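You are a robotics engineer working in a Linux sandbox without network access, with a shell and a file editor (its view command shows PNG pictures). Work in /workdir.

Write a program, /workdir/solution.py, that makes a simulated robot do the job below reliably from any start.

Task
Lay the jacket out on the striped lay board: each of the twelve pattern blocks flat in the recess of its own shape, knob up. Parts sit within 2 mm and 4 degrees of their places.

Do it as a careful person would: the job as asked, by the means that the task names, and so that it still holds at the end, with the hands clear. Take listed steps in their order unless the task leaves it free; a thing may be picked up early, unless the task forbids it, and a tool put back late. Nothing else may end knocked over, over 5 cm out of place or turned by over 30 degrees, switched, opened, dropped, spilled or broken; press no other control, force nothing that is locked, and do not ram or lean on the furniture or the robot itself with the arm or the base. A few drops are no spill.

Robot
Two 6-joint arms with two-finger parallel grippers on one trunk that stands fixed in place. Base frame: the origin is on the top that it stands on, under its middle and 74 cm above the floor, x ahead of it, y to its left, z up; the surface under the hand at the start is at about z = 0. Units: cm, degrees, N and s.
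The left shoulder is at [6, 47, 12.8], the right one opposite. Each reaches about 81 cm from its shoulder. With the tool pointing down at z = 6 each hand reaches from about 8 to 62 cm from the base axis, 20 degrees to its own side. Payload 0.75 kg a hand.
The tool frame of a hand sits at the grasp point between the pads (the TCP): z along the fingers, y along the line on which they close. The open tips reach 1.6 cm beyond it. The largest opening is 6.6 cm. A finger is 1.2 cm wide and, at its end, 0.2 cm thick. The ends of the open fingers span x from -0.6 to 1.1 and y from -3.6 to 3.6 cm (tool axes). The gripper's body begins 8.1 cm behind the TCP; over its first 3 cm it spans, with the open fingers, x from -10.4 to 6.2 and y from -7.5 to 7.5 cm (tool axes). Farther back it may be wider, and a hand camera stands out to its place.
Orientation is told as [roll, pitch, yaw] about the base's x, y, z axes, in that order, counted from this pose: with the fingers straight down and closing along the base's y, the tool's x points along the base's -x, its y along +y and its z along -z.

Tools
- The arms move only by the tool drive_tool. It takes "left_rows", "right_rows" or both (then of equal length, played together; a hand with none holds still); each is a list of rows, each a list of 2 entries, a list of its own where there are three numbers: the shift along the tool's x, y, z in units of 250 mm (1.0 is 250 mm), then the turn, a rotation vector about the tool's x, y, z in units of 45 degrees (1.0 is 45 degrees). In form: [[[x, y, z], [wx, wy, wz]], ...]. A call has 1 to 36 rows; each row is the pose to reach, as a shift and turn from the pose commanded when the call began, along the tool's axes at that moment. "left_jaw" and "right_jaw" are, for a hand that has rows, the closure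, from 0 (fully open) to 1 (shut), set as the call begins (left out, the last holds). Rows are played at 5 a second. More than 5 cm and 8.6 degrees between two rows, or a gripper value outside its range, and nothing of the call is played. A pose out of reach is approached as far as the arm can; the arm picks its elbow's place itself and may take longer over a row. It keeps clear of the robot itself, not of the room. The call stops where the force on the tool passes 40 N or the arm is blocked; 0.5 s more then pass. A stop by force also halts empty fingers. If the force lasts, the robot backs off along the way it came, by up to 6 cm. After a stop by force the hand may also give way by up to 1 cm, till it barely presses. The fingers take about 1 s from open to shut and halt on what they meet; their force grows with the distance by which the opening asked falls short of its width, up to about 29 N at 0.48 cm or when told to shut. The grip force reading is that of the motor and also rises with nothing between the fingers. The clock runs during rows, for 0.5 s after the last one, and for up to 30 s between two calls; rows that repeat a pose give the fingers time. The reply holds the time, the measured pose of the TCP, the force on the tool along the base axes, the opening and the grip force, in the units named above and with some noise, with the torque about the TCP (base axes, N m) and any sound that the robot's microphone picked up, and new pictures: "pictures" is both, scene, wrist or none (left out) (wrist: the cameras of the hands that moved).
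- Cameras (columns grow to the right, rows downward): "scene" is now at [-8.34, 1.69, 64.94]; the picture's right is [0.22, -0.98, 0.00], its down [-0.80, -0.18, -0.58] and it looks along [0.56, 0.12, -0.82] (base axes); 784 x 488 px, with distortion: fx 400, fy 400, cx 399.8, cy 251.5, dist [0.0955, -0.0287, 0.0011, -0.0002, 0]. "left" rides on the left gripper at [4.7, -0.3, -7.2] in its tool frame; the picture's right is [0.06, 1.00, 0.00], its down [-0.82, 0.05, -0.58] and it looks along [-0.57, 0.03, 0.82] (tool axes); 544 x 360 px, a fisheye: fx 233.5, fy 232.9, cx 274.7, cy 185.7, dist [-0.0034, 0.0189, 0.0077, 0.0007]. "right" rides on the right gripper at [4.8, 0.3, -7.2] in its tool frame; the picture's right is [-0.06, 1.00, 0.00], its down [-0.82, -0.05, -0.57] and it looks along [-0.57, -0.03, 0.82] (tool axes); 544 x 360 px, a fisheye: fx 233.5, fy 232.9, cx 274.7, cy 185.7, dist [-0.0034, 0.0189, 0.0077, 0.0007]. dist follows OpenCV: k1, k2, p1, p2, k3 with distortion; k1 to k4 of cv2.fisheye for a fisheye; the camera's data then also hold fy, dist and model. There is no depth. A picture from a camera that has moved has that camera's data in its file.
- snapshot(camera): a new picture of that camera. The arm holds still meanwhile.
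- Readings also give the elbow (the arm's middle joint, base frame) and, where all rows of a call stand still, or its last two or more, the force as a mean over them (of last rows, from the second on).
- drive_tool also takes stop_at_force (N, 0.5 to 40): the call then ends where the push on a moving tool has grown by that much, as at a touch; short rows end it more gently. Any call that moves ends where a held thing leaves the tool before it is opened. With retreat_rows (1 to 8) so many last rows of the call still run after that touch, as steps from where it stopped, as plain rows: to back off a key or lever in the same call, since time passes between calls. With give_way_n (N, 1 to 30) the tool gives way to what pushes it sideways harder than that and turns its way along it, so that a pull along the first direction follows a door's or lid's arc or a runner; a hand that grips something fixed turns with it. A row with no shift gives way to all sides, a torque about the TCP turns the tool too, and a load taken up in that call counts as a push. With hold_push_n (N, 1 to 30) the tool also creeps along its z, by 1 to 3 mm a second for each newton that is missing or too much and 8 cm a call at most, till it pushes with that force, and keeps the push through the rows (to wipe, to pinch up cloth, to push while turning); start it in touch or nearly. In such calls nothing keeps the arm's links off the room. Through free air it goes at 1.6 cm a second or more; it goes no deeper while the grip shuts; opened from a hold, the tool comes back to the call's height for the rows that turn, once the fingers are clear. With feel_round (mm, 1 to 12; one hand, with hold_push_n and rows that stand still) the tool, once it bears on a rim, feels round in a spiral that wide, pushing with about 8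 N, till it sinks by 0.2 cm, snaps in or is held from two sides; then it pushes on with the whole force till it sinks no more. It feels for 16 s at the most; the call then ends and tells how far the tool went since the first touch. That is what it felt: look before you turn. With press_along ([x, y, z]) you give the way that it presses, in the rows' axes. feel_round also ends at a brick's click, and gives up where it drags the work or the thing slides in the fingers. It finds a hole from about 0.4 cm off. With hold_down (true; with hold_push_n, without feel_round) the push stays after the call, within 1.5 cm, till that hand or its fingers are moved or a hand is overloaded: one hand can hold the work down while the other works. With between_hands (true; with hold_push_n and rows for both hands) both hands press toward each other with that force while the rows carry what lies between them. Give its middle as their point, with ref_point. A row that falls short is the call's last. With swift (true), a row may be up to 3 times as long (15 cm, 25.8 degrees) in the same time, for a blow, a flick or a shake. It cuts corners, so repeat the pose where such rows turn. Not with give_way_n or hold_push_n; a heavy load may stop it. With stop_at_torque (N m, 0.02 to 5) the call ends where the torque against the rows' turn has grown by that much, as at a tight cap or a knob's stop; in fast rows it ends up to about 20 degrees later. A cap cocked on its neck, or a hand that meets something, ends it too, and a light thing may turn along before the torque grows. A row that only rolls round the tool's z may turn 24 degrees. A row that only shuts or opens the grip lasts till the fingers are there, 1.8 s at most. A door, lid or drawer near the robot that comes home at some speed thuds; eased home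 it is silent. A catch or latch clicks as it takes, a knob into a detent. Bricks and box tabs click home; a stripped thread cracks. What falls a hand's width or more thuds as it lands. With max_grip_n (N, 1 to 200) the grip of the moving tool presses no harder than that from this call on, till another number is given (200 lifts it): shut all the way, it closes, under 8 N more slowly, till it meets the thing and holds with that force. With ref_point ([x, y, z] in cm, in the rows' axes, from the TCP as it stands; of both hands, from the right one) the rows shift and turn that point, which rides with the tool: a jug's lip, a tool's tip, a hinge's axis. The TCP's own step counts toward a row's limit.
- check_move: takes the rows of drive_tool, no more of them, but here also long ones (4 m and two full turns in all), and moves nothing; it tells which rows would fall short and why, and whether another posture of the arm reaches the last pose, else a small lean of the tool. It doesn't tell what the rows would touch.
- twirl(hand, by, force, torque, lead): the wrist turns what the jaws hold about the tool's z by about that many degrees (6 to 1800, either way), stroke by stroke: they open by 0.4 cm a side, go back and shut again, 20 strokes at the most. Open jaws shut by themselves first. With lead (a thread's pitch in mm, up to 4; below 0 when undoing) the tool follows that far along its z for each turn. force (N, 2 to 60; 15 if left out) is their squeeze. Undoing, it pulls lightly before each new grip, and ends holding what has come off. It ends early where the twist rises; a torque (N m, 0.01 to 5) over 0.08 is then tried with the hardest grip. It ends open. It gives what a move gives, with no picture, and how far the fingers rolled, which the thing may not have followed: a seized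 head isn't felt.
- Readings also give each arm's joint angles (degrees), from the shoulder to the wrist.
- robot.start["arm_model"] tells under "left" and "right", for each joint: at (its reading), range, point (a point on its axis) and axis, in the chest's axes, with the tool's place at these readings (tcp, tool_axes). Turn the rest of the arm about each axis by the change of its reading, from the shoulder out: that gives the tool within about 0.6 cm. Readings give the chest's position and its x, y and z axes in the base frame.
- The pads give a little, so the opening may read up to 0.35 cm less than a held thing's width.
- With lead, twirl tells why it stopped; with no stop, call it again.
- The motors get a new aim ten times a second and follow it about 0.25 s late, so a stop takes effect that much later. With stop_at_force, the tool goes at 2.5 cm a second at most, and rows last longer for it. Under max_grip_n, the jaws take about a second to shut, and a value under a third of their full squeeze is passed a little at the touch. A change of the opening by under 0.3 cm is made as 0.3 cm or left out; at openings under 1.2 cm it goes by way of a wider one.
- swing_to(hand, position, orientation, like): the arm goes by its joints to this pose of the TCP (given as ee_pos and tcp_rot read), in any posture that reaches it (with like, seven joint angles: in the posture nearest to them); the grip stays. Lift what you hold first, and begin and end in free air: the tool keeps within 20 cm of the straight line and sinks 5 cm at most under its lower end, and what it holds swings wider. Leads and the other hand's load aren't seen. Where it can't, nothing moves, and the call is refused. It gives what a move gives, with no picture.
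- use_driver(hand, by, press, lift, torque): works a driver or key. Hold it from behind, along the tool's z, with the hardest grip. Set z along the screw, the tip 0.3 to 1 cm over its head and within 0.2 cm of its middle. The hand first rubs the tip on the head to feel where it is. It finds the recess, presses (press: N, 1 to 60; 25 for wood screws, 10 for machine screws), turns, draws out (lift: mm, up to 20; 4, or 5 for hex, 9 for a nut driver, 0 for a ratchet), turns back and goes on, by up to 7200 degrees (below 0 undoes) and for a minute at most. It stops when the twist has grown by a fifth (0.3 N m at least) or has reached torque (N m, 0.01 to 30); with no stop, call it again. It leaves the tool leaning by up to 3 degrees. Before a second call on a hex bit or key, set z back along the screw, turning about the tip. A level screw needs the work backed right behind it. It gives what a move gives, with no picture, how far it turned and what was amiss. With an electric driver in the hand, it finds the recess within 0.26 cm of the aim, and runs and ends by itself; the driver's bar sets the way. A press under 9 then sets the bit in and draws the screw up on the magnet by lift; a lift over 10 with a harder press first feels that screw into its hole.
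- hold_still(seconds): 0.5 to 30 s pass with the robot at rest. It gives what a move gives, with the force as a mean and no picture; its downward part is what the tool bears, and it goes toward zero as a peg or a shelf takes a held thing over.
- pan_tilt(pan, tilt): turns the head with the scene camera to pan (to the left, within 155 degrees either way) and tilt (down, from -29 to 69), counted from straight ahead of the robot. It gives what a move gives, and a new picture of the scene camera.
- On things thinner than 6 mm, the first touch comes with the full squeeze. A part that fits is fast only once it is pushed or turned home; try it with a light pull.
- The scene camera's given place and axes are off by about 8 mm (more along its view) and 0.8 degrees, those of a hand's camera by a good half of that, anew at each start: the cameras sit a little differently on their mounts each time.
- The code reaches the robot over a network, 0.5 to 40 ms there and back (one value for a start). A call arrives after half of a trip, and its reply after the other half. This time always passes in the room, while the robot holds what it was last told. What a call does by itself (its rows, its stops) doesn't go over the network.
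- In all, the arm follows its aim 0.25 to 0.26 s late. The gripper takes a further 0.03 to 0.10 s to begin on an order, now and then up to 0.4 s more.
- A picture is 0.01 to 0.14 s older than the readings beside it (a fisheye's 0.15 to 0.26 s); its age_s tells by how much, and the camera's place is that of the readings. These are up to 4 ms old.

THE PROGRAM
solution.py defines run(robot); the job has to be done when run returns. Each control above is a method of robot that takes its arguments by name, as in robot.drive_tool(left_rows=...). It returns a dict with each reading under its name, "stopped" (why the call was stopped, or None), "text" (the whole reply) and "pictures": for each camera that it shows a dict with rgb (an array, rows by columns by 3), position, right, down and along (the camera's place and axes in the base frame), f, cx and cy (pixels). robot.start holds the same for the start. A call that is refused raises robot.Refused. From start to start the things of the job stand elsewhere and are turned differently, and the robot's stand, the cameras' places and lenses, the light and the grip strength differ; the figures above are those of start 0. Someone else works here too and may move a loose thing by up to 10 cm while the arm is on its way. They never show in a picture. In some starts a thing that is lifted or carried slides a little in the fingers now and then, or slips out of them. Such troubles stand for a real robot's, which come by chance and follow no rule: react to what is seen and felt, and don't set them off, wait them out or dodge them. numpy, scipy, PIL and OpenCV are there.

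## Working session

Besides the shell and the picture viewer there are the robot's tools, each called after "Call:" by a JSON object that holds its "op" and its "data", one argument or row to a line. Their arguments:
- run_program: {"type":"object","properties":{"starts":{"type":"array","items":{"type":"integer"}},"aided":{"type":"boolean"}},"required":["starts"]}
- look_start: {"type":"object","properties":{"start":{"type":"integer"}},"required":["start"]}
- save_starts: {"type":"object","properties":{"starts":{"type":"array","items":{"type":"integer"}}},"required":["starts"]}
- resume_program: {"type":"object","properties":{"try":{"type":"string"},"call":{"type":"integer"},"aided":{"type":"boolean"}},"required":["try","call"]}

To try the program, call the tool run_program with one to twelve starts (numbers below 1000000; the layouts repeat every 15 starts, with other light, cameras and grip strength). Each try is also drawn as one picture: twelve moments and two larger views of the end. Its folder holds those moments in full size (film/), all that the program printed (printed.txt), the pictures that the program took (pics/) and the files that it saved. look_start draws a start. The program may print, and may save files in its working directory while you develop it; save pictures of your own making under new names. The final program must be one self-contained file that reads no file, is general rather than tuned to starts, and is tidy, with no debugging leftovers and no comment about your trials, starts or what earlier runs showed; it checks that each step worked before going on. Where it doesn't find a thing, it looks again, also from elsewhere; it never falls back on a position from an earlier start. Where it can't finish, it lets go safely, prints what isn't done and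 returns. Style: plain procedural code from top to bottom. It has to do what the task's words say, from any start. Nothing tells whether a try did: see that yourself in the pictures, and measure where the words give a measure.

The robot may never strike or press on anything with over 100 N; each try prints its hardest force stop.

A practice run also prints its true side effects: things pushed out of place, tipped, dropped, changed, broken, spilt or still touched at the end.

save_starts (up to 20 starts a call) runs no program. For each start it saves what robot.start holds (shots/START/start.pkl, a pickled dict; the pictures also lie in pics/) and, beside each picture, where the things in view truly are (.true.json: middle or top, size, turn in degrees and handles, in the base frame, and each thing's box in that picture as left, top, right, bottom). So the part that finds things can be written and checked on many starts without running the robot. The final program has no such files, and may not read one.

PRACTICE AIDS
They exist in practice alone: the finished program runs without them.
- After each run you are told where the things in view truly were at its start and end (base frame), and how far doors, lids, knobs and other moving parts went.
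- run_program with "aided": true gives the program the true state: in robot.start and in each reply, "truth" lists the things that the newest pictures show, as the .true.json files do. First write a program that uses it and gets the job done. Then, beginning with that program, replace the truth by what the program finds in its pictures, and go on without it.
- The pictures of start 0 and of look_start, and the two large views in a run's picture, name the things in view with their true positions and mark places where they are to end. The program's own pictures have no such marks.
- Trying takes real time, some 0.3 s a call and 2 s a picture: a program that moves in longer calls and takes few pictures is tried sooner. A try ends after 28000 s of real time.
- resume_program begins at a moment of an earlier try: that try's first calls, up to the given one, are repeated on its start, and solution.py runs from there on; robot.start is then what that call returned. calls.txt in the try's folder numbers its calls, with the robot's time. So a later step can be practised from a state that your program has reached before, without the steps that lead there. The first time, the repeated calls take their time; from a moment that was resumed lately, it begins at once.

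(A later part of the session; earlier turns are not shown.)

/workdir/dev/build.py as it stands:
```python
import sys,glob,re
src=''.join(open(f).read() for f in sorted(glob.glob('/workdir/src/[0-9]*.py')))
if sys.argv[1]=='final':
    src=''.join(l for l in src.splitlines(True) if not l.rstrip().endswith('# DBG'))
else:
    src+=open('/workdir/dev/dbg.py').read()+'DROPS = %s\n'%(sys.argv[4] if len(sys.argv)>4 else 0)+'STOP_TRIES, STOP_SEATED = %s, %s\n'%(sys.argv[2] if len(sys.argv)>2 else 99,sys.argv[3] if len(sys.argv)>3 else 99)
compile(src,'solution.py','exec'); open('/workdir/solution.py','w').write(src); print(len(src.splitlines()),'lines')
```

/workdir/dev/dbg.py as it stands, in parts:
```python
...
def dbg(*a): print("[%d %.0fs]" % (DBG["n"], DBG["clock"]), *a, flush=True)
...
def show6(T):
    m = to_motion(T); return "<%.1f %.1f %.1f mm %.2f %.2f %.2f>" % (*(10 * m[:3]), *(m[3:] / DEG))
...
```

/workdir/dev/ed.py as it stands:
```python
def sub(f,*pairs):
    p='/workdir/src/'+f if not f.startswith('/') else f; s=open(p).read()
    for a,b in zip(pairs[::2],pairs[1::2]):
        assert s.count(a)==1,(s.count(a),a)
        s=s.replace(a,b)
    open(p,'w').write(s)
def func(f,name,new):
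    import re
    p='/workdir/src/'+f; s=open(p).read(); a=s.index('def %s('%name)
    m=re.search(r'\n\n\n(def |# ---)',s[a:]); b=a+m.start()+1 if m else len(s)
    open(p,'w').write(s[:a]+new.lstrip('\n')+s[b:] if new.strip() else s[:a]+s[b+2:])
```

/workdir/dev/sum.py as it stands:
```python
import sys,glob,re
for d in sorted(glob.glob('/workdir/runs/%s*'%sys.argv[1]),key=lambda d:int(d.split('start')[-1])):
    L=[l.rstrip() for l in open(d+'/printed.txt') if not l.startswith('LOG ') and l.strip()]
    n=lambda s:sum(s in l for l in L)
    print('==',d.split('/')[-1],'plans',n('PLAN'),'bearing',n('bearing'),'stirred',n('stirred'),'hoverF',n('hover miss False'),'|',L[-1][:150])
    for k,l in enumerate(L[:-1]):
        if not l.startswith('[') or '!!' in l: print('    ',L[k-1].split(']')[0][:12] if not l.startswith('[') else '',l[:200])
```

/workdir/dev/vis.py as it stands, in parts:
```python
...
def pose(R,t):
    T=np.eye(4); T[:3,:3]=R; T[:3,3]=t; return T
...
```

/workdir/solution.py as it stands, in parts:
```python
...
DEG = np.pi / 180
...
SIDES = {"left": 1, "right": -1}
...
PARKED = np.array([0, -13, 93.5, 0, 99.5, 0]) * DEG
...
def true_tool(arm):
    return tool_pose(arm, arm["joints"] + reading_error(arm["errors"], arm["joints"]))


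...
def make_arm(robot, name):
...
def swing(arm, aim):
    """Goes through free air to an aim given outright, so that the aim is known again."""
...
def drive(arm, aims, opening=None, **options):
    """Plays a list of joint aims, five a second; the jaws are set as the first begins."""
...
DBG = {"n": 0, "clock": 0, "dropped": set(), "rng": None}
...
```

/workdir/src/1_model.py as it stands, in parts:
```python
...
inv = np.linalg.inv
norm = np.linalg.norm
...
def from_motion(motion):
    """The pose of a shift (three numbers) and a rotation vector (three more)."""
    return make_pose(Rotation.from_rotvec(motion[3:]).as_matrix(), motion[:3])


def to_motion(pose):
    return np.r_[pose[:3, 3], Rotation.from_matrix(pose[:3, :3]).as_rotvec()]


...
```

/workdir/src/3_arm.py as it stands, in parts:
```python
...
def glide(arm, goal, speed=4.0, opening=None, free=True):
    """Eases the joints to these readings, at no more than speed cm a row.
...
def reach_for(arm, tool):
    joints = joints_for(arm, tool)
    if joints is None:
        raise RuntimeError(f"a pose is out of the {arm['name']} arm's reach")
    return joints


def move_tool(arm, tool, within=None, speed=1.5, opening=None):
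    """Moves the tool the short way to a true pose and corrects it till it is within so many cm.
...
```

Call:
{"op": "run_program", "data": {
  "starts": [213,214,215]
}}

```text
start 213: the program ran to its end; ended at 844 s after 402 calls; force stops 0; side effects: none; picture: runs/018_start213/film.png
truly, at the start (base frame, cm): lay board middle [32.0, 15.0, 1.2], turned -90.0 degrees; forepart block middle [11.0, -16.6, 1.4], turned 172.0 degrees; backpart block middle [39.4, 48.9, 1.4], turned -82.0 degrees; backpart block middle [40.7, -23.8, 1.4], turned 109.0 degrees; forepart block middle [21.6, 47.4, 1.4], turned -85.0 degrees; sleeve block middle [30.1, 46.7, 1.4], turned -86.0 degrees; undersleeve block middle [53.8, -7.8, 1.4], turned 7.0 degrees; collar block middle [58.4, 30.0, 1.4], turned 115.0 degrees; belt block middle [56.0, 0.7, 1.4], turned -37.0 degrees; undersleeve block middle [57.5, 14.4, 1.4], turned 66.0 degrees; sleeve block middle [29.8, -18.0, 1.4], turned -89.0 degrees; pocket block middle [50.4, 8.1, 1.4], turned -88.0 degrees; pocket block middle [50.4, 25.8, 1.4], turned -29.0 degrees
truly, at the end (base frame, cm): lay board middle [32.0, 14.9, 1.2], turned -90.0 degrees; forepart block middle [22.7, 24.9, 3.0], turned -90.0 degrees; backpart block middle [29.0, 24.9, 3.0], turned 90.0 degrees; backpart block middle [35.0, 24.9, 3.0], turned -90.0 degrees; forepart block middle [41.5, 24.8, 3.0], turned 90.0 degrees; sleeve block middle [21.7, 10.0, 3.0], turned 90.0 degrees; undersleeve block middle [26.5, 10.6, 3.0], turned -90.0 degrees; collar block middle [30.3, 11.3, 3.0], turned -90.0 degrees; belt block middle [33.6, 11.7, 3.0], turned 89.0 degrees; undersleeve block middle [37.4, 10.6, 3.0], turned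 90.0 degrees; sleeve block middle [42.2, 9.8, 3.0], turned -90.0 degrees; pocket block middle [35.5, 0.0, 3.0], turned 90.0 degrees; pocket block middle [28.2, 0.0, 3.0], turned -90.0 degrees
-----------------------------------------------------------------------------------------------------------------------------------------------------------------------------------------------------------------------------------------------------------------------------------------------------------------------------------------------------------------------------------------------------------------------------------------------------------------------------------------------------------------------------------------------------------------------------------------------------------------------------------------------------------------------------------------------------------------------------------------------------------------------------------------------------------------------------------------------------------------------------------------------------------------------------------------------------------------------------------------------------------------------------------------------------------------------------------------------------------------------------------------------------------------------------------------------------------------------------------------------------------------------------------------------------------------------------------------------------------------------------------------------------------------------------------------------------------------------------------------------------------------------------------------------------------------------------------------------------------------------------------------------------------------------------------------------------------------------------------------------------------------------------------------------------------------------------------------------------------------------------------------------------------------------------------------------------------------------------------------------------------------------------------------------------------------------------------------------------------------------------------------------------------------------------------------------------------------------------------------------------------------------------------------------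----------------------------------------------------------------------------------------------------------------------------------------------------------------------------------------------------------------------------------------------------------------------------------------------------

start 214: the program ran to its end; ended at 890 s after 429 calls; force stops 0; side effects: none; picture: runs/018_start214/film.png
truly, at the start (base frame, cm): lay board middle [29.4, -6.2, 1.2], turned 90.0 degrees; forepart block middle [24.4, -41.3, 1.4], turned -105.0 degrees; backpart block middle [45.2, 23.6, 1.4], turned -86.0 degrees; backpart block middle [51.0, -34.2, 1.4], turned 97.0 degrees; forepart block middle [18.0, 28.2, 1.4], turned 155.0 degrees; sleeve block middle [33.5, 31.3, 1.4], turned -83.0 degrees; undersleeve block middle [65.2, -34.4, 1.4], turned -180.0 degrees; collar block middle [58.2, -4.8, 1.4], turned 134.0 degrees; belt block middle [59.2, -20.4, 1.4], turned 18.0 degrees; undersleeve block middle [50.5, 37.8, 1.4], turned 169.0 degrees; sleeve block middle [42.2, -40.8, 1.4], turned -91.0 degrees; pocket block middle [72.8, -8.8, 1.4], turned -160.0 degrees; pocket block middle [67.3, 17.8, 1.4], turned 148.0 degrees
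truly, at the end (base frame, cm): lay board middle [29.4, -6.2, 1.2], turned 90.0 degrees; forepart block middle [38.8, -16.2, 3.0], turned 90.0 degrees; backpart block middle [32.6, -16.3, 3.0], turned -90.0 degrees; backpart block middle [26.3, -16.3, 3.0], turned 90.0 degrees; forepart block middle [20.1, -16.3, 3.0], turned -90.0 degrees; sleeve block middle [39.7, -1.2, 3.0], turned -90.0 degrees; undersleeve block middle [34.8, -2.0, 3.0], turned 90.0 degrees; collar block middle [31.0, -2.6, 3.0], turned 90.0 degrees; belt block middle [27.7, -3.1, 3.0], turned -89.0 degrees; undersleeve block middle [24.1, -2.1, 3.0], turned -90.0 degrees; sleeve block middle [19.3, -1.2, 3.0], turned 90.0 degrees; pocket block middle [33.0, 8.6, 3.0], turned 90.0 degrees; pocket block middle [25.7, 8.5, 3.0], turned -90.0 degrees
----------------------------------------------------------------------------------------------------------------------------------------------------------------------------------------------------------------------------------------------------------------------------------------------------------------------------------------------------------------------------------------------------------------------------------------------------------------------------------------------------------------------------------------------------------------------------------------------------------------------------------------------------------------------------------------------------------------------------------------------------------------------------------------------------------------------------------------------------------------------------------------------------------------------------------------------------------------------------------------------------------------------------------------------------------------------------------------------------------------------------------------------------------------------------------------------------------------------------------------------------------------------------------------------------------------------------------------------------------------------------------------------------------------------------------------------------------------------------------------------------------------------------------------------------------------------------------------------------------------------------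-----------------------------------------------------------------------------------------------------------------------------------------------------------------------------------------------------------------------------------------------------------------------------------------------------------------------------------------------------------------------------------------------------------------------------------------------------------------------------------------------------------------------------------------------------------------------------------------------------------------------------------------------------------------------------------------------------------------------------------------------------------------------------------------------------------------------------------------------------------------------------------------------------------------------------------------------------------------------

start 215: the program ran to its end; ended at 798 s after 401 calls; force stops 0; side effects: none; picture: runs/018_start215/film.png
truly, at the start (base frame, cm): lay board middle [32.1, -8.3, 1.2], turned -84.0 degrees; forepart block middle [22.2, -40.3, 1.4], turned 87.0 degrees; backpart block middle [46.9, 23.2, 1.4], turned -114.0 degrees; backpart block middle [45.6, -39.1, 1.4], turned 97.0 degrees; forepart block middle [26.2, 24.0, 1.4], turned -85.0 degrees; sleeve block middle [35.2, 20.9, 1.4], turned -82.0 degrees; undersleeve block middle [53.1, -33.6, 1.4], turned -91.0 degrees; collar block middle [55.9, -19.8, 1.4], turned -1.0 degrees; belt block middle [65.4, -37.5, 1.4], turned 155.0 degrees; undersleeve block middle [65.4, 25.6, 1.4], turned -139.0 degrees; sleeve block middle [30.4, -37.7, 1.4], turned -87.0 degrees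; pocket block middle [64.2, -46.7, 1.4], turned -154.0 degrees; pocket block middle [60.5, 5.4, 1.4], turned -109.0 degrees
truly, at the end (base frame, cm): lay board middle [32.1, -8.3, 1.2], turned -84.0 degrees; forepart block middle [21.7, 0.8, 3.0], turned -84.0 degrees; backpart block middle [28.1, 1.4, 3.0], turned 96.0 degrees; backpart block middle [34.2, 1.9, 3.0], turned -84.0 degrees; forepart block middle [40.4, 2.7, 3.0], turned 96.0 degrees; sleeve block middle [22.4, -14.3, 3.0], turned 96.0 degrees; undersleeve block middle [27.1, -13.0, 3.0], turned -84.0 degrees; collar block middle [30.8, -12.1, 3.0], turned -84.0 degrees; belt block middle [34.2, -11.3, 3.0], turned 96.0 degrees; undersleeve block middle [37.9, -12.0, 3.0], turned 96.0 degrees; sleeve block middle [42.7, -12.3, 3.0], turned -84.0 degrees; pocket block middle [30.0, -23.3, 3.0], turned -85.0 degrees; pocket block middle [37.1, -22.6, 3.0], turned 96.0 degrees
--------------------------------------------------------------------------------------------------------------------------------------------------------------------------------------------------------------------------------------------------------------------------------------------------------------------------------------------------------------------------------------------------------------------------------------------------------------------------------------------------------------------------------------------------------------------------------------------------------------------------------------------------------------------------------------------------------------------------------------------------------------------------------------------------------------------------------------------------------------------------------------------------------------------------------------------------------------------------------------------------------------------------------------------------------------------------------------------------------------------------------------------------------------------------------------------------------------------------------------------------------------------------------------------------------------------------------------------------------------------------------------------------------------------------------------------------------------------------------------------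-------------------------------------------------------------------------------------------------------------------------------------------------------------------------------------------------------------------------------------------------------------------------------------------------------------------------------------------------------------------------------------------------------------------------------------------------------------------------------------------------------------------------------------------------------------------------------------------------------------------------------------------------------------------------------------------------------------------------------------------------------------------------------------------------------------------------------------------------------------------------------------------------------------------------------------------------------------------------------------------------------------------------------------------------------------------------------------------------------
```

```bash
cd /workdir && python3 dev/sum.py 018; cat > dev/t52.py <<'E'
import sys,glob,re,numpy as np,collections
seqs=[]
for d in sorted(sum([glob.glob('/workdir/runs/%s_*'%r) for r in sys.argv[1:]],[])):
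    cur=[]
    for l in open(d+'/printed.txt'):
        if 'PLAN' in l: plan=l.strip()[:75]
        if ' mv ' in l:
            w=l.split()[3]
            if cur and cur[0][0]!=w: seqs.append((d[-8:],plan,cur)); cur=[]
            cur.append((w,np.array(re.findall(r'-?\d+\.\d+',l.split('<')[1].split('>')[0]),float),l.strip()))
        elif cur: seqs.append((d[-8:],plan,cur)); cur=[]
for w in ('0.25','0.12','0.08','0.06'):
    S=[s for s in seqs if s[2][0][0]==w]
    print(w,len(S),np.bincount([len(s[2]) for s in S]),['%.1f/%.1f'%tuple(np.percentile([np.linalg.norm(s[2][k][1][:3]) for s in S if len(s[2])>k] or [0],[50,90])) for k in range(4)])
n=0
for s in sorted(seqs,key=lambda s:-max(np.linalg.norm(x[1][:3]) for x in s[2][1:] or [(0,np.zeros(3))]))[:7]:
    print(s[0],s[1])
    for x in s[2]: print('   ',re.sub(r' +',' ',x[2])[:200])
E
python3 dev/t52.py 018
```

```text
== 018_start213 plans 16 bearing 12 stirred 6 hoverF 0 | All twelve blocks lie flat in their recesses.
== 018_start214 plans 15 bearing 12 stirred 3 hoverF 0 | All twelve blocks lie flat in their recesses.
== 018_start215 plans 14 bearing 13 stirred 2 hoverF 0 | All twelve blocks lie flat in their recesses.
0.25 41 [ 0 33  4  3  1] ['1.6/4.1', '2.2/3.3', '2.1/2.8', '1.6/1.6']
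0.12 41 [ 0 18  9  3 11] ['1.4/2.9', '1.4/4.1', '1.7/2.7', '1.1/3.3']
0.08 38 [ 0  6  5  8 19] ['1.7/3.1', '1.4/3.2', '1.3/2.5', '1.2/2.5']
0.06 37 [ 0  2  7  5 23] ['1.3/2.9', '1.3/2.4', '1.3/2.3', '1.0/2.1']
start215 [344 684s] PLAN tan pocket right tilt 0 heading 60 seat (49.97 -9.03 0.75 y
    [351 706s] mv 0.12 <-2.2 0.7 2.6 mm -0.33 -0.36 0.03> J [0.1 0.04 0.4 0.13 0.02 0.12] aim [-0.19 -0.53 0.03 0.25 -0.08 0.17] ('F', [1.5, 2.2, 1.4])
    [352 707s] mv 0.12 <2.1 -2.6 -5.5 mm 0.59 0.64 -0.05> J [ 0.04 0.03 -1.1 -0.21 0.24 0. ] aim [-0.27 -2.23 -1.07 -0.25 -0.1 -0.12] ('F', [10.7, 10.1, -0.5])
    [353 709s] mv 0.12 <-0.6 0.1 1.5 mm -0.08 -0.09 0.01> J [ 0.03 0.03 0.22 0.03 -0.14 0.04] aim [ 0.02 -1.41 -0.29 0.14 -0.1 0.17] ('F', [0.6, 1.3, -0.8])
    [354 710s] mv 0.12 <0.2 -0.7 0.2 mm 0.11 0.17 -0.05> J [ 0.05 0.03 -0.02 -0.08 -0.2 0. ] aim [ 0.02 -1.41 -0.67 0.02 -0.09 0.17] ('F', [4.9, 3.7, -0.2])
start215 [255 520s] PLAN tan sleeve left tilt 24 heading -20 seat (35.23 20.97 0.75 
    [271 559s] mv 0.06 <1.6 0.5 2.2 mm 0.12 0.50 -0.12> J [ 0.02 0.47 -0.52 0.25 0.49 -0.23] aim [ 0.23 -0.42 -0.4 -0.2 -0.34 0.05] ('F', [-2.6, 4.6, 1.2])
    [272 560s] mv 0.06 <1.4 -0.3 3.3 mm 0.25 -0.14 -0.02> J [ 0.07 0.19 0.38 -0.44 -0.49 0.39] aim [-0. -2.17 0. -0.4 -0.73 0.23] ('F', [4.7, -12.3, -1.0])
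    [273 561s] mv 0.06 <-1.0 0.8 -1.1 mm -0.13 -0.34 0.29> J [ 0.07 -0.14 0.07 -0.14 -0.27 0.4 ] aim [-0.22 -2.32 -1.5 0.13 0.07 -0.23] ('F', [0.6, 0.2, -3.4])
    [274 562s] mv 0.06 <-3.1 1.4 -4.8 mm -0.19 -0.30 0.34> J [ 0.07 -0.14 -0.74 0.06 0.5 0.17] aim [-0.28 -0.8 -1.56 0.25 0.28 -0.55] ('F', [-1.4, 5.6, 0.2])
start213 [229 493s] PLAN green sleeve right tilt 32 heading 120 seat (29.87 -18.28 0
    [246 530s] mv 0.06 <1.6 0.6 2.8 mm -0.25 0.23 -0.08> J [-0.07 0.31 -0.06 0.39 -0.23 -0.28] aim [ 0.31 -2.2 -0.04 -0.28 -0.61 0.18] ('F', [8.3, 12.6, -1.9])
    [247 532s] mv 0.06 <1.8 0.2 0.6 mm -0.09 0.20 -0.24> J [ 0.03 -0.17 0.54 0.14 -0.24 -0.19] aim [ 0.36 -2.45 0.01 -0.59 0.02 0.4 ] ('F', [5.8, 11.2, -2.0])
    [248 533s] mv 0.06 <1.8 0.3 0.4 mm 0.28 0.16 -0.13> J [ 0.15 0.01 0.16 -0.26 0.18 0.19] aim [ 0.01 -0.43 -0.96 -0.69 0.22 0.55] ('F', [-6.1, -10.7, -0.2])
    [249 534s] mv 0.06 <-4.7 2.1 -2.8 mm -0.39 -0.77 0.04> J [ 0.04 0.11 -0.87 -0.06 -0.12 -0.11] aim [-0.31 -1.37 -1.09 -0.13 -0.42 -0.02] ('F', [2.6, 7.0, -0.7])
start215 [281 573s] PLAN tan undersleeve left tilt 32 heading -10 seat (65.12 25.65 
    [287 587s] mv 0.12 <-2.9 -1.3 -4.2 mm 0.41 -0.31 -0.12> J [-0.04 -0.41 -0.08 0.04 -0.04 0.05] aim [ 0.21 -0.82 -0.87 0.46 -0.34 -0.54] ('F', [-5.4, 2.1, 1.1])
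    [288 588s] mv 0.12 <3.0 1.8 3.2 mm -0.56 0.24 0.03> J [-0.02 0.28 0.21 0.1 0.19 -0.26] aim [ 0.25 -0.49 -0.25 0.26 -0.35 -0.4 ] ('F', [-10.0, 4.2, 0.2])
    [289 589s] mv 0.12 <-0.9 -2.3 -0.5 mm 0.55 -0.13 -0.42> J [-0.02 0.08 -0.28 -0.14 -0.37 -0.29] aim [-0.03 -2.21 -0.8 0.1 -0.31 -0.22] ('F', [10.2, -5.4, -1.7])
    [290 590s] mv 0.12 <-0.9 -1.5 -0.5 mm 0.40 -0.27 -0.18> J [-0.03 -0.04 0. 0.12 -0.43 -0.24] aim [-0.03 -2.27 -0.42 0.43 -0.39 0.01] ('F', [11.6, -6.6, -1.4])
start213 [229 493s] PLAN green sleeve right tilt 32 heading 120 seat (29.87 -18.28 0
    [241 524s] mv 0.08 <0.4 -0.9 1.8 mm 0.08 -0.19 0.36> J [-0.05 -0.03 0.46 -0.26 -0.52 0.57] aim [-0.34 -0.45 -0.47 -0.39 -0.21 0.4 ] ('F', [0.0, 1.9, 1.2])
    [242 525s] mv 0.08 <-2.1 1.6 -2.2 mm -0.02 -0.39 0.03> J [ 0.15 0.05 -0.54 -0.25 0.19 0.16] aim [ 0.43 -1.28 -1.36 -0.24 0.18 -0.08] ('F', [-4.0, -8.1, -1.8])
    [243 526s] mv 0.08 <-2.6 0.6 -3.0 mm -0.06 -0.11 0.02> J [ 0.01 0.06 -0.83 0.12 0.62 -0.24] aim [-0.3 -2.12 -0.84 -0.04 0.19 -0.21] ('F', [4.7, 10.8, -0.4])
    [244 528s] mv 0.08 <-3.0 0.4 -3.6 mm -0.04 -0.12 0.08> J [ 0.01 0.04 -0.94 0.12 0.73 -0.22] aim [-0. -2.17 -0.44 -0.18 -0.21 0. ] ('F', [3.8, 7.6, 0.0])
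start215 [182 388s] PLAN tan pocket right tilt 8 heading -50 seat (64.04 -46.56 0.81
    [187 403s] mv 0.12 <1.3 -0.4 2.4 mm 0.08 0.18 0.18> J [-0. 0.04 0.39 0. -0.24 0.21] aim [-0.32 -0.86 0.42 -0.02 -0.56 0.39] ('F', [-5.8, -0.1, 0.6])
    [188 404s] mv 0.12 <-2.0 0.9 -3.9 mm -0.10 -0.23 -0.08> J [ 0.02 0.02 -0.83 0. 0.56 -0.11] aim [-0.02 -2.29 -1.02 -0.02 0.07 -0.07] ('F', [-2.6, 0.5, -2.2])
    [189 405s] mv 0.12 <-0.1 0.3 -0.0 mm -0.05 -0.04 -0.00> J [ 0.02 0.01 -0.03 0.03 -0.04 0. ] aim [-0.02 -1.6 0.1 -0.02 -0.37 0.22] ('F', [7.7, 0.2, 0.2])
start214 [242 488s] PLAN green forepart left tilt 28 heading -130 seat (19.31 27.62 
    [249 510s] mv 0.12 <-0.7 1.0 0.7 mm 0.08 -0.16 -0.23> J [-0.22 0.24 -0.15 -0.16 0.02 -0.31] aim [-0.26 -0.14 0.24 -0.38 -0.19 0.31] ('F', [0.4, 0.1, 2.3])
    [250 511s] mv 0.12 <0.9 -0.8 0.5 mm 0.31 -0.03 0.23> J [ 0.1 0.24 -0.06 0.23 0.11 0.27] aim [ 0.31 -0.94 0.36 0.21 0.04 0.56] ('F', [3.3, -3.4, -1.7])
    [251 512s] mv 0.12 <0.6 -1.2 0.0 mm -0.19 0.36 -0.43> J [ 0.09 -0.33 0.36 0.15 -0.39 -0.41] aim [-0.08 -1.14 0.41 -0.25 -0.21 -0.37] ('F', [4.8, -2.4, -2.3])
    [252 513s] mv 0.12 <-0.1 3.5 -2.2 mm -0.45 -0.05 -0.13> J [ 0. 0.03 -0.57 -0.27 0.2 -0.21] aim [-0.16 -0.33 -1.25 -0.36 0.28 0.34] ('F', [-3.2, 2.5, 0.0])
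```

```bash
cd /workdir && cat > dev/x2.py <<'E'
import glob
src=''.join(open(f).read() for f in sorted(glob.glob('/workdir/src/[0-9]*.py')))
src=''.join(l for l in src.splitlines(True) if not l.rstrip().endswith('# DBG'))
src+='''
np.set_printoptions(precision=2, suppress=True, linewidth=220)
def run(robot):
    arms=[make_arm(robot,n) for n in SIDES]
    for arm in arms: swing(arm,PARKED)
    arm=arms[0]
    for el in (36,80):
        sh=78-el/2-3-(el>50)*8
        J=np.array([-30,sh-6,el,0,180-12-sh-el+6,0])*DEG
        swing(arm,J); print("swung",el,(arm["joints"]-J)/DEG, true_tool(arm)[:3,3])
        for j,step,n in ((4,0.1,14),(4,-0.1,14),(2,0.15,20),(2,-0.15,20)):
            out=[]
            for k in range(n):
                a=arm["aim"].copy(); a[j]+=step*DEG
                drive(arm,[a,a]); out.append((arm["joints"]-arm["aim"])[[1,2,4]]/DEG)
            print("joint",j,"step",step); print(np.array(out).T)
        swing(arm,J)
        for k in range(5):
            D=np.array([3,-3,5,3,3,3])*DEG
            drive(arm,[J+D/2,J+D,J+D]); a=(arm["joints"]-arm["aim"])/DEG
            drive(arm,[J+D/2,J,J]); print("repeat",a,(arm["joints"]-arm["aim"])/DEG)
    swing(arm,PARKED)
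    print("LOG " + "-" * 2600)
'''
open('/workdir/solution.py','w').write(src)
E
python3 dev/x2.py
```

```text
(no output)
```

Call:
{"op": "run_program", "data": {
  "starts": [215]
}}

```text
start 215: the program ran to its end; ended at 157 s after 163 calls; force stops 0; side effects: none; picture: runs/019_start215/film.png
truly, at the start (base frame, cm): lay board middle [32.1, -8.3, 1.2], turned -84.0 degrees; forepart block middle [22.2, -40.3, 1.4], turned 87.0 degrees; backpart block middle [46.9, 23.2, 1.4], turned -114.0 degrees; backpart block middle [45.6, -39.1, 1.4], turned 97.0 degrees; forepart block middle [26.2, 24.0, 1.4], turned -85.0 degrees; sleeve block middle [35.2, 20.9, 1.4], turned -82.0 degrees; undersleeve block middle [53.1, -33.6, 1.4], turned -91.0 degrees; collar block middle [55.9, -19.8, 1.4], turned -1.0 degrees; belt block middle [65.4, -37.5, 1.4], turned 155.0 degrees; undersleeve block middle [65.4, 25.6, 1.4], turned -139.0 degrees; sleeve block middle [30.4, -37.7, 1.4], turned -87.0 degrees; pocket block middle [64.2, -46.7, 1.4], turned -154.0 degrees; pocket block middle [60.5, 5.4, 1.4], turned -109.0 degrees
truly, at the end (base frame, cm): lay board middle [32.1, -8.3, 1.2], turned -84.0 degrees; forepart block middle [22.2, -40.3, 1.4], turned 87.0 degrees; backpart block middle [46.9, 23.2, 1.4], turned -114.0 degrees; backpart block middle [45.6, -39.1, 1.4], turned 97.0 degrees; forepart block middle [26.2, 24.0, 1.4], turned -85.0 degrees; sleeve block middle [35.2, 20.9, 1.4], turned -82.0 degrees; undersleeve block middle [53.1, -33.6, 1.4], turned -91.0 degrees; collar block middle [55.9, -19.8, 1.4], turned -1.0 degrees; belt block middle [65.4, -37.5, 1.4], turned 155.0 degrees; undersleeve block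 middle [65.4, 25.6, 1.4], turned -139.0 degrees; sleeve block middle [30.4, -37.7, 1.4], turned -87.0 degrees; pocket block middle [64.2, -46.7, 1.4], turned -154.0 degrees; pocket block middle [60.5, 5.4, 1.4], turned -109.0 degrees
-----------------------------------------------------------------------------------------------------------------------------------------------------------------------------------------------------------------------------------------------------------------------------------------------------------------------------------------------------------------------------------------------------------------------------------------------------------------------------------------------------------------------------------------------------------------------------------------------------------------------------------------------------------------------------------------------------------------------------------------------------------------------------------------------------------------------------------------------------------------------------------------------------------------------------------------------------------------------------------------------------------------------------------------------------------------------------------------------------------------------------------------------------------------------------------------------------------------------------------------------------------------------------------------------------------------------------------------------------------------------------------------------------------------------------------------------------------------------------------------------------------------------------------------------------------------------------------------------------------------------------------------------------------------------------------------------------------------------------------------------------------------------------------------------------------------------------------------------------------------------------------------------------------------------------------------------------------------------------------------------------------------------------------------------------------------------------------------------------------------------------------------------------------------------------------------------------------------------------------------------------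----------------------------------------------------------------------------------------------------------------------------------------------------------------------------------------------------------------------------------------------------------------------------------------------------------------------------------------------
```

```bash
cd /workdir && grep -v ^LOG runs/019_start215/printed.txt | cut -c1-170; python3 dev/build.py dev 14 99 0
```

```text
swung 36 [ 0.12  0.54  0.95 -0.14  0.34 -0.13] [55.81 18.33 12.95]
joint 4 step 0.1
[[ 0.59  0.63  0.64  0.62  0.65  0.66  0.66  0.69  0.71  0.71  0.9   0.9   0.91  0.93]
 [ 0.85  0.77  0.78  0.85  0.79  0.81  0.81  0.77  0.78  0.78  0.25  0.26  0.26  0.55]
 [ 0.07 -0.24 -0.32  0.06 -0.02 -0.18 -0.28 -0.22 -0.29 -0.4   0.37  0.17  0.07 -0.25]]
joint 4 step -0.1
[[ 0.94  0.94  0.94  0.92  1.19  1.19  1.26  1.24  1.24  1.18  1.21  1.23  1.25  1.25]
 [ 0.56  0.58  0.58  0.35 -0.22 -0.23  0.2   0.28  0.27  0.07 -0.    0.1   0.1   0.11]
 [-0.15 -0.01  0.09  0.46  0.79  0.89 -0.02  0.09  0.25  0.59  0.72  0.2   0.29  0.39]]
joint 2 step 0.15
[[ 1.26  1.23  1.23  1.24  1.3   1.26  1.28  1.31  1.31  1.3   1.28  1.34  1.34  1.29  1.32  1.32  1.3   1.31  1.28  1.33]
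 [-0.02 -0.04 -0.16 -0.3   0.12 -0.    0.01  0.27  0.62  0.46  0.53  0.57  0.42  0.45  0.44  0.69  0.54  0.37  0.11  0.1 ]
 [ 0.33  0.15  0.29  0.29  0.01  0.48  0.19 -0.03  0.07 -0.03  0.02 -0.25 -0.15 -0.12 -0.19 -0.2   0.11  0.07  0.39  0.1 ]]
joint 2 step -0.15
[[ 1.29  1.28  1.3   1.28  1.29  1.29  1.31  1.29  1.29  1.28  1.28  1.31  1.29  1.26  1.27  1.22  1.29  1.29  1.25  1.24]
 [ 0.31  0.46  0.32  0.16  0.23  0.38  0.43  0.17  0.33  0.46  0.4  -0.11  0.1  -0.03  0.31  0.27  0.51  0.57  0.76  0.37]
 [ 0.28  0.28  0.41  0.59  0.42  0.42  0.41  0.68  0.52  0.38  0.48  0.51  0.38  0.77  0.09  0.56 -0.02  0.18  0.02  0.49]]
repeat [-0.21  2.23 -0.23 -0.11  0.47 -0.3 ] [0.13 0.98 0.14 0.02 0.75 0.26]
repeat [ 0.1   2.23 -0.02 -0.28  0.07  0.01] [ 0.12  0.79  0.67 -0.06  0.08  0.22]
repeat [-0.28  2.1   0.17 -0.01 -0.21 -0.41] [-0.2   0.71  0.65  0.31  0.36 -0.12]
repeat [-0.28  2.23 -0.12 -0.21  0.18 -0.53] [0.04 0.7  0.37 0.12 0.68 0.26]
repeat [ 0.07  2.23 -0.2  -0.21  0.42 -0.3 ] [0.19 0.71 0.59 0.1  0.51 0.48]
swung 80 [ 0.23  1.73 -0.01 -0.03  0.3   0.27] [44.66 24.87 14.74]
joint 4 step 0.1
[[ 1.69  1.62  1.62  1.63  1.6   1.59  1.58  1.55  1.54  1.51  1.48  1.43  1.42  1.41]
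 [ 0.06  0.15  0.17  0.19  0.18  0.18  0.22  0.27  0.26  0.26  0.35  0.38  0.37  0.36]
 [ 0.18  0.06 -0.04 -0.   -0.08 -0.18 -0.2  -0.22 -0.25 -0.33  0.28  0.19  0.06 -0.03]]
joint 4 step -0.1
[[1.4  1.44 1.42 1.42 1.42 1.4  1.39 1.33 1.32 1.32 1.31 1.34 1.34 1.32]
 [0.36 0.29 0.28 0.29 0.28 0.28 0.27 0.29 0.27 0.26 0.25 0.2  0.2  0.22]
 [0.07 0.19 0.26 0.3  0.4  0.51 0.58 0.49 0.36 0.46 0.56 0.39 0.49 0.5 ]]
joint 2 step 0.15
[[ 1.32  1.32  1.29  1.29  1.29  1.31  1.26  1.22  1.21  1.22  1.22  1.21  1.2   1.2   1.21  1.18  1.21  1.17  1.16  1.14]
 [ 0.06  0.01 -0.09 -0.02  0.09  0.37  0.35  0.38  0.31  0.15  0.    0.09  0.03  0.05 -0.07  0.16  0.15  0.24  0.22  0.16]
 [ 0.4   0.2   0.18  0.18  0.18 -0.03 -0.12 -0.2  -0.14  0.26  0.26  0.01  0.37  0.07  0.2   0.08 -0.1   0.09 -0.03  0.09]]
joint 2 step -0.15
[[ 1.13  1.11  1.1   1.1   1.13  1.1   1.1   1.08  1.1   1.08  1.11  1.05  1.03  1.02  1.05  1.04  1.04  1.02  1.04  1.03]
 [ 0.42  0.58  0.71  0.67  0.63  0.74  0.7   0.57  0.66  0.44  0.54  0.53  0.54  0.67  0.64  0.77  0.66  0.78  0.46  0.6 ]
 [-0.01  0.11  0.37  0.47  0.59  0.17  0.27  0.49  0.51  0.44  0.41  0.46  0.49  0.4   0.42  0.29  0.39  0.4   0.33  0.29]]
repeat [-0.2   1.53  0.01 -0.19  0.11 -0.43] [0.23 0.14 1.08 0.12 0.49 0.39]
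repeat [-0.21  1.41  0.16 -0.1  -0.02 -0.21] [ 0.18  0.29  1.34  0.26 -0.02  0.39]
repeat [-0.18  1.49 -0.03 -0.4   0.   -0.34] [ 0.31  0.34  0.7  -0.11  0.69  0.57]
repeat [ 0.07  1.52 -0.34 -0.41  0.38 -0.11] [0.34 0.13 1.18 0.17 0.39 0.38]
repeat [-0.12  1.29  0.36 -0.23  0.1  -0.39] [0.08 0.49 0.86 0.01 0.48 0.29]
1793 lines
```

```bash
cd /workdir && python3 - <<'E'
exec(open('/workdir/dev/ed.py').read())
func('3_arm.py','move_tool','''def move_tool(arm, tool, within=None, speed=1.5, opening=None):
    """Moves the tool the short way to a true pose. Gives the distance that is left.

    It is corrected till it is within so many cm, with a little more allowed at each try.
    """
    goal = reach_for(arm, tool)
    for count in range(6):
        glide(arm, goal, speed, opening)
        miss = to_motion(inv(tool) @ true_tool(arm))
        if within: dbg("      mv", within, show6(from_motion(miss)))  # DBG
        if within is None or max(norm(miss[:3]), 8 * norm(miss[3:])) < within * 1.3 ** count:
            break
    return norm(miss[:3])
''')
E
sed -n '/^def reach_for/,/^def set_jaws/p' src/3_arm.py; sed -n '1,/^def judge/p' src/2_vision.py
```

```text
def reach_for(arm, tool):
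    joints = joints_for(arm, tool)
    if joints is None:
        raise RuntimeError(f"a pose is out of the {arm['name']} arm's reach")
    return joints


def move_tool(arm, tool, within=None, speed=1.5, opening=None):
    """Moves the tool the short way to a true pose. Gives the distance that is left.

    It is corrected till it is within so many cm, with a little more allowed at each try.
    """
    goal = reach_for(arm, tool)
    for count in range(6):
        glide(arm, goal, speed, opening)
        miss = to_motion(inv(tool) @ true_tool(arm))
        if within: dbg("      mv", within, show6(from_motion(miss)))  # DBG
        if within is None or max(norm(miss[:3]), 8 * norm(miss[3:])) < within * 1.3 ** count:
            break
    return norm(miss[:3])


def rise(arm, height, speed=1.5, opening=None):
    """Lifts the tool straight up or, at the end of its reach, by the shoulder alone."""
    joints = joints_for(arm, raised(true_tool(arm), height))
    if joints is None:
        joints = arm["joints"] - [0, height / 60, 0, 0, 0, 0]
    glide(arm, joints, speed, opening)


def set_jaws(arm, opening):


# ---------------------------------------------------------------- pictures

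def project(view, points):
    """The pixels of points that are given in the camera's frame."""
    k = view["dist"]
    x, y, z = points[..., 0], points[..., 1], points[..., 2]
    if view["model"] == "fisheye":
        radius = np.hypot(x, y) + 1e-9
        angle = np.minimum(np.arctan2(radius, z), 1.6)
        a2 = angle * angle
        scale = angle * (1 + a2 * (k[0] + a2 * (k[1] + a2 * (k[2] + a2 * k[3])))) / radius
        u, v = x * scale, y * scale
    else:
        x, y = x / np.maximum(z, 1e-3), y / np.maximum(z, 1e-3)
        r2 = np.minimum(x * x + y * y, 3)
        scale = 1 + r2 * (k[0] + r2 * (k[1] + r2 * k[4]))
        u = x * scale + 2 * k[2] * x * y + k[3] * (r2 + 2 * x * x)
        v = y * scale + 2 * k[3] * x * y + k[2] * (r2 + 2 * y * y)
    pixels = np.stack([u * view["f"] + view["cx"], v * view["fy"] + view["cy"]], -1)
    return np.clip(pixels, -5000, 5000)


def pixels_of(view, pose, points):
    """The pixels of points of a thing whose pose in the base frame is given."""
    return project(view, placed(inv(view["camera"]) @ pose, points))


def sample(image, pixels):
    grid = np.atleast_2d(pixels[..., 0]), np.atleast_2d(pixels[..., 1])
    values = cv2.remap(image, *(axis.astype(np.float32) for axis in grid), cv2.INTER_LINEAR)
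    return values.reshape(pixels.shape[:-1] + image.shape[2:])


def make_view(picture, camera, balance):
    """A picture with its camera's pose, the maps to search in and the mask of clear sight."""
    colour = cv2.GaussianBlur(picture["rgb"].astype(np.float32), (0, 0), 0.6)
    colour *= np.float32(balance)
    red, green, blue = np.moveaxis(np.log(cv2.GaussianBlur(colour, (0, 0), 0.5) + 8), 2, 0)
    greenish = ramp(green - red, 0.06, 0.18) * ramp(colour[..., 1], 24, 40)
    reddest = np.minimum(0.09 + 0.35 * (green - blue), 0.9 * (green - blue))
    tan = (ramp(reddest - (red - green), -0.025, 0.025) * (1 - greenish)
           * ramp(green - blue, 0.04, 0.085) * ramp(colour[..., 1], 24, 40))
    clear = np.ones(tan.shape, np.float32)
    if picture["model"] == "fisheye":
        rows, columns = np.indices(tan.shape)
        clear[np.hypot(columns - picture["cx"], rows - picture["cy"]) > FISHEYE_RADIUS] = 0
    return dict(picture, camera=camera, colour=colour, clear=clear, green=greenish,
                tan=tan * ramp(colour[..., 1], 70, 95), any_tan=tan,
                bright=colour[..., 1].copy(), white=colour.min(2), warmth=red - blue,
                blue=colour[..., 2] - colour[..., 0], ruddy=colour[..., 0] - colour[..., 2],
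                greenness=colour @ np.float32([-0.8, 1, -0.15]))


def hide(view, pixels, margin):
    """Takes a polygon of the picture out of the mask of clear sight."""
    polygon = [np.round(pixels).astype(np.int32)]
    cv2.fillPoly(view["clear"], polygon, 0)
    cv2.polylines(view["clear"], polygon, True, 0, 2 * margin + 1)


def finger_points(points, opening, side):
    return (np.array(points) + [0, opening / 2, 0]) * [1, side, 1]


def hide_fingers(view, tool, opening):
    for side in (1, -1):
        hide(view, pixels_of(view, tool, finger_points(FINGER_SHADOW, opening, side)), 3)


def hide_knob(view, pose):
    angles = np.arange(0, 360, 30) * DEG
    ring = KNOB_RADIUS * np.c_[np.cos(angles), np.sin(angles)]
    pixels = pixels_of(view, pose, np.vstack([at_height(ring, 0), at_height(ring, KNOB_HEIGHT)]))
    hide(view, cv2.convexHull(pixels.astype(np.float32))[:, 0], 1)


def without_block(view, kind, pose):
    """A copy of the view in which what that block covers is masked."""
    view = dict(view, clear=view["clear"].copy())
    for z in (0, -PLATE / 2, -PLATE):
        hide(view, pixels_of(view, pose, at_height(kind["edge"][0][::3], z)), 2)
    hide_knob(view, pose)
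    return view


# ---------------------------------------------------------------- fitting edges

def make_edges(points, normals, feature, step, paint=None):
    """Model edges across which a map of the view falls outward by at least that step."""
    return {"points": points, "normals": normals, "feature": feature, "step": step,
            "paint": paint}


def edge_pixels(view, pose, edges):
    """Where the edges lie in the picture, and their outward normals there."""
    points, normals = edges["points"], edges["normals"]
    along = edges.get("along", np.cross([0, 0, 1], normals))
    pixels = pixels_of(view, pose, points)
    tangent = pixels_of(view, pose, points + 0.01 * along) - pixels
    across = np.c_[-tangent[:, 1], tangent[:, 0]] / (norm(tangent, axis=1)[:, None] + 1e-12)
    outward = np.sum((pixels_of(view, pose, points + 0.01 * normals) - pixels) * across, 1)
    return pixels, across * np.sign(outward)[:, None]


def match_edges(view, pose, edges, reach):
    """Seeks each edge point across its edge. Also tells how many of them are in sight."""
    pixels, across = edge_pixels(view, pose, edges)
    steps = np.arange(-reach - 1.5, reach + 1.6, 0.5)
    line = pixels[:, None] + steps[:, None] * across[:, None]
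    profile, clear = sample(view[edges["feature"]], line), sample(view["clear"], line) > 0.99
    fall = (profile[:, :-4] - profile[:, 4:]) * (clear[:, :-4] & clear[:, 4:])
    steps = steps[2:-2]
    best = np.clip((fall * (1 - 0.5 * (steps / (reach + 1)) ** 2)).argmax(1), 1, len(steps) - 2)
    before, peak, after = (fall[np.arange(len(best)), best + k] for k in (-1, 0, 1))
    curve = np.minimum(before - 2 * peak + after, -1e-6)
    offset = steps[best] + 0.5 * np.clip(0.5 * (before - after) / curve, -1, 1)
    target = pixels + offset[:, None] * across
    middle = clear.shape[1] // 2
    in_sight = clear[:, middle - 3] & clear[:, middle + 3]
    found = in_sight & (peak > edges["step"]) & (before > 0) & (after > 0)
    if edges["paint"]:
        found &= sample(view[edges["paint"]], target - 2 * across) > 0.3
    return edges["points"][found], target[found], across[found], in_sight.sum()


def fit_pose(view, pose, groups, reaches, expected, spread):
    """Moves a pose till its edges lie on those of the picture.

    It is held near the expected pose. Spread is the doubt about that: along and about the
    thing's own axes, or a matrix with a motion in each column. The result holds the pose, how
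    many edge points agree with it, their share of those in sight, and the information
    (inverse covariance) that they give.
    """
    spread = np.diag(spread) if np.ndim(spread) == 1 else spread
    prior = inv(spread @ spread.T)
    for reach in reaches:
        matches = [match_edges(view, pose, edges, reach) for edges in groups
                   if len(edges["points"])]
        points, targets, across = (np.vstack([m[k] for m in matches]) for k in range(3))
        noise = max(0.4, reach / 5)
        for _ in range(3):
            pixels = pixels_of(view, pose, points)
            miss = np.sum((targets - pixels) * across, 1)
            slope = np.stack([np.sum((pixels_of(view, pose, points + 1e-4 * axis) - pixels)
                                     * across, 1) / 1e-4 for axis in np.eye(3)], 1)
            jacobian = np.c_[slope, np.cross(points, slope)]
            weight = 0.15 / (noise ** 2 + miss ** 2)
            information = jacobian.T @ (jacobian * weight[:, None])
            pull = jacobian.T @ (miss * weight) - prior @ to_motion(inv(expected) @ pose)
            pose = pose @ from_motion(np.linalg.solve(information + prior, pull))
    agreeing, in_sight = int(np.sum(np.abs(miss) < 0.8)), sum(m[3] for m in matches)
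    return {"pose": pose, "count": agreeing, "in_sight": in_sight,
            "share": agreeing / max(1, in_sight), "information": information}


def fit_fingers(view, opening):
    """The pose of the fingers in a hand camera's picture, fitted near the base frame."""
    view = dict(view, dark=-np.log(view["colour"].max(2) + 25))
    points, along, normals = [], [], []
    for side in (1, -1):
        for (start, end), outward in zip(FINGER_EDGES, ((1, 1, 0), (0, -1, 0), (0, -1, 0))):
            start, end = finger_points([start, end], opening, side)
            line = np.linspace(start, end, int(4 + 6 * norm(end - start)))
            points += list(line)
            along += [end - start] * len(line)
            normals += [np.multiply(outward, [1, side, 1])] * len(line)
    edges = dict(make_edges(np.array(points), np.array(normals), "dark", 0.2),
                 along=np.array(along))
    across = edge_pixels(view, np.eye(4), edges)[1]
    shifts = np.mgrid[-1.5:1.51:0.125, -1.5:1.51:0.125, -0.9:0.91:0.3].reshape(3, -1).T
    pixels = pixels_of(view, np.eye(4), edges["points"] + shifts[:, None])
    contrast = sample(view["dark"], pixels - 3 * across) - sample(view["dark"], pixels + 3 * across)
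    start = level_pose(*shifts[np.minimum(contrast, 0.6).mean(1).argmax()])
    return fit_pose(view, start, [edges], (6, 4, 3, 2, 2), np.eye(4), [0.5] * 3 + [0.5 * DEG] * 3)


def board_edges(view, board, seats):
    """What shows of the board: floors of empty recesses, seated blocks and the far rim."""
    eye = placed(inv(board), view["camera"][:3, 3])
    points, normals = edge_points(BOARD_HALF * [(-1, -1), (1, -1), (1, 1), (-1, 1)], 0.3)
    far = np.sum((eye - points) * normals, 1) < -0.5
    groups = [make_edges(points[far], normals[far], "blue", 9)]
    for seat in seats:
        if seat["block"] is None:
            points, normals = seat["edge"]
            wall_shows = np.sum((eye - points) * normals, 1) < 0
            points = at_height(points, np.where(wall_shows, -RECESS_DEPTH, 0))
            edges = make_edges(points, normals, "white", 14)
        else:
            points, normals = (part[::2] for part in seat["kind"]["edge"])
            edges = top_edges(seat["kind"], placed(seat["block"], points),
                              normals @ seat["block"][:3, :3].T)
        steep = norm(eye[:2] - edges["points"][:, :2], axis=1) < 2.2 * eye[2]
        groups.append(dict(edges, points=edges["points"][steep], normals=edges["normals"][steep]))
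    return groups


def fit_board(view, board, seats, reaches, spread):
    return fit_pose(view, board, board_edges(view, board, seats), reaches, board, spread)


def top_edges(kind, points, normals):
    """The edges of a block's painted top."""
    if kind["paint"] == "tan":
        return make_edges(points, normals, "bright", 9, "any_tan")
    return make_edges(points, normals, "greenness", 6, "green")


def fit_outline(view, pose, spread, reaches, coloured, sharp):
    """Fits edges first roughly, within those reaches, and then closely to the sharp ones."""
    starts = [fit_pose(view, pose, [rough], reaches, pose, spread)["pose"]
              for rough in (coloured, sharp) if reaches] or [pose]
    return max((fit_pose(view, start, [sharp], (3, 2, 2), pose, spread) for start in starts),
               key=lambda fit: fit["count"])


def fit_block(view, kind, pose, spread, reaches=(8, 6, 4), lifted=False):
    """Fits a block by the edges of its top.

    A wooden side can look just like a tan top, so a tan block may be fitted by its whole
    silhouette instead. One that is lifted before the dark board always is.
    """
    view = dict(view, clear=view["clear"].copy())
    hide_knob(view, pose)
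    top, normals = kind["edge"]
    side_shows = np.sum((placed(inv(pose), view["camera"][:3, 3]) - top) * normals, 1) > 0
    silhouette = at_height(top, -PLATE * side_shows)
    if lifted and kind["paint"] == "tan":
        return fit_outline(view, pose, spread, reaches,
                           make_edges(silhouette, normals, "warmth", 0.13),
                           make_edges(silhouette, normals, "ruddy", 9))
    fits = []
    for points in (top, silhouette):
        fits.append(fit_outline(view, pose, spread, reaches,
                                make_edges(points, normals, kind["paint"], 0.25),
                                top_edges(kind, points, normals)))
        if kind["paint"] == "green" or fits[0]["share"] > 0.85:
            break
    return fits[-1] if fits[-1]["share"] > max(0.7, fits[0]["share"] + 0.1) else fits[0]


def best_of(fits):
    return max(fits, key=lambda fit: fit["share"] * np.sqrt(fit["count"]))


def fit_askew(view, kind, pose, reaches):
    """Fits a block that may lean any way, from several starts."""
    starts = [pose @ from_motion(np.array([0, 0, 0, roll, pitch, 0]) * DEG)
              for roll, pitch in ((0, 0), (20, 0), (-20, 0), (0, 12), (0, -12))]
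    return best_of(fit_block(view, kind, start, FREE_SPREAD, reaches) for start in starts)


# ---------------------------------------------------------------- finding things

def plan_view(view, image, corner, size, z, cell):
    """An image of the view, drawn onto a level plane: rows go along y and columns along x."""
    x, y = np.meshgrid(*(low + cell * np.arange(int(length / cell))
                         for low, length in zip(corner, size)))
    return sample(image, pixels_of(view, np.eye(4), np.stack([x, y, np.full_like(x, z)], -1)))


def stencil(outlines, yaw, half, cell):
    """The outlines, turned and filled, in a square image of 2 * half + 1 cells."""
    image = np.zeros((8 * half + 4, 8 * half + 4), np.float32)
    for outline in outlines:
        corners = placed(level_pose(0, 0, 0, yaw), at_height(outline, 0))[:, :2]
        corners = 4 * (corners / cell + half) + 1.5
        cv2.fillPoly(image, [np.round(16 * corners).astype(np.int32)], 1, shift=4)
    return cv2.resize(image, (2 * half + 1, 2 * half + 1), interpolation=cv2.INTER_AREA)


def seek_board(view, seats, corner, size, turns):
    """The level pose at which the pattern of the recesses matches the picture best."""
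    cell, half = 0.5, 48
    clear = plan_view(view, view["clear"], corner, size, BOARD_TOP - 0.3, cell)
    image = plan_view(view, view["white"], corner, size, BOARD_TOP - 0.3, cell) * clear
    mean = cv2.GaussianBlur(image, (0, 0), 6) / (cv2.GaussianBlur(clear, (0, 0), 6) + 1e-3)
    image = np.clip(image - mean * clear, -30, 30)
    best = -np.inf
    for yaw in turns:
        pattern = stencil([seat["recess"] for seat in seats], yaw, half, cell)
        pattern -= cv2.GaussianBlur(pattern, (0, 0), 6)
        _, score, _, at = cv2.minMaxLoc(cv2.matchTemplate(image, pattern, cv2.TM_CCORR))
        if score > best:
            best, pose = score, level_pose(*(corner + cell * np.add(at, half)), BOARD_TOP, yaw)
    return pose


def white_balance(view, board, seats):
    """The gains that make the floors of the empty recesses grey."""
    middles = np.array([seat["poses"][0][:3, 3] for seat in seats if seat["block"] is None])
    pixels = pixels_of(view, board, at_height(middles, -RECESS_DEPTH))
    floors = sample(view["rgb"].astype(np.float32), pixels)[sample(view["clear"], pixels) > 0.99]
    floors = floors[floors.min(1) > 0.7 * floors.min(1).max(initial=0)]
    return np.median(floors.mean(1, keepdims=True) / floors, 0) if len(floors) else np.ones(3)


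def match_outline(evidence, kind, around, cell, turns):
    """The best places of a block's outline near some cell of a map of its paint.

    The map is 1 on the paint, -1 off it and 0 where nothing shows. Gives (score, column,
    row, yaw) for each turn; a score of 1 is a block seen whole with bare ground around it.
    """
    half, slack = int((kind["radius"] + 1) / cell), int(around[2] / cell)
    side = 2 * (half + slack) + 1
    patch = cv2.getRectSubPix(np.pad(evidence, 1), (side, side), (around[0] + 1.0, around[1] + 1.0))
    patterns = kind.setdefault("patterns", {})
    matches = []
    for turn in turns:
        if (turn, cell) not in patterns:
            inside = stencil([kind["outline"]], turn * DEG, half, cell)
            ring = stencil([grown(kind["outline"], 0.7)], turn * DEG, half, cell) - inside
            inside -= cv2.circle(0 * inside, (half, half), int(0.8 / cell), 1, -1) * inside
            patterns[turn, cell] = 0.5 * (inside / inside.sum() - ring / ring.sum())
        scores = cv2.matchTemplate(patch, patterns[turn, cell], cv2.TM_CCORR)
        _, score, _, at = cv2.minMaxLoc(scores)
        matches.append((score, around[0] + at[0] - slack, around[1] + at[1] - slack, turn * DEG))
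    return matches


def judge(view, kind, pose, score, askew):
```

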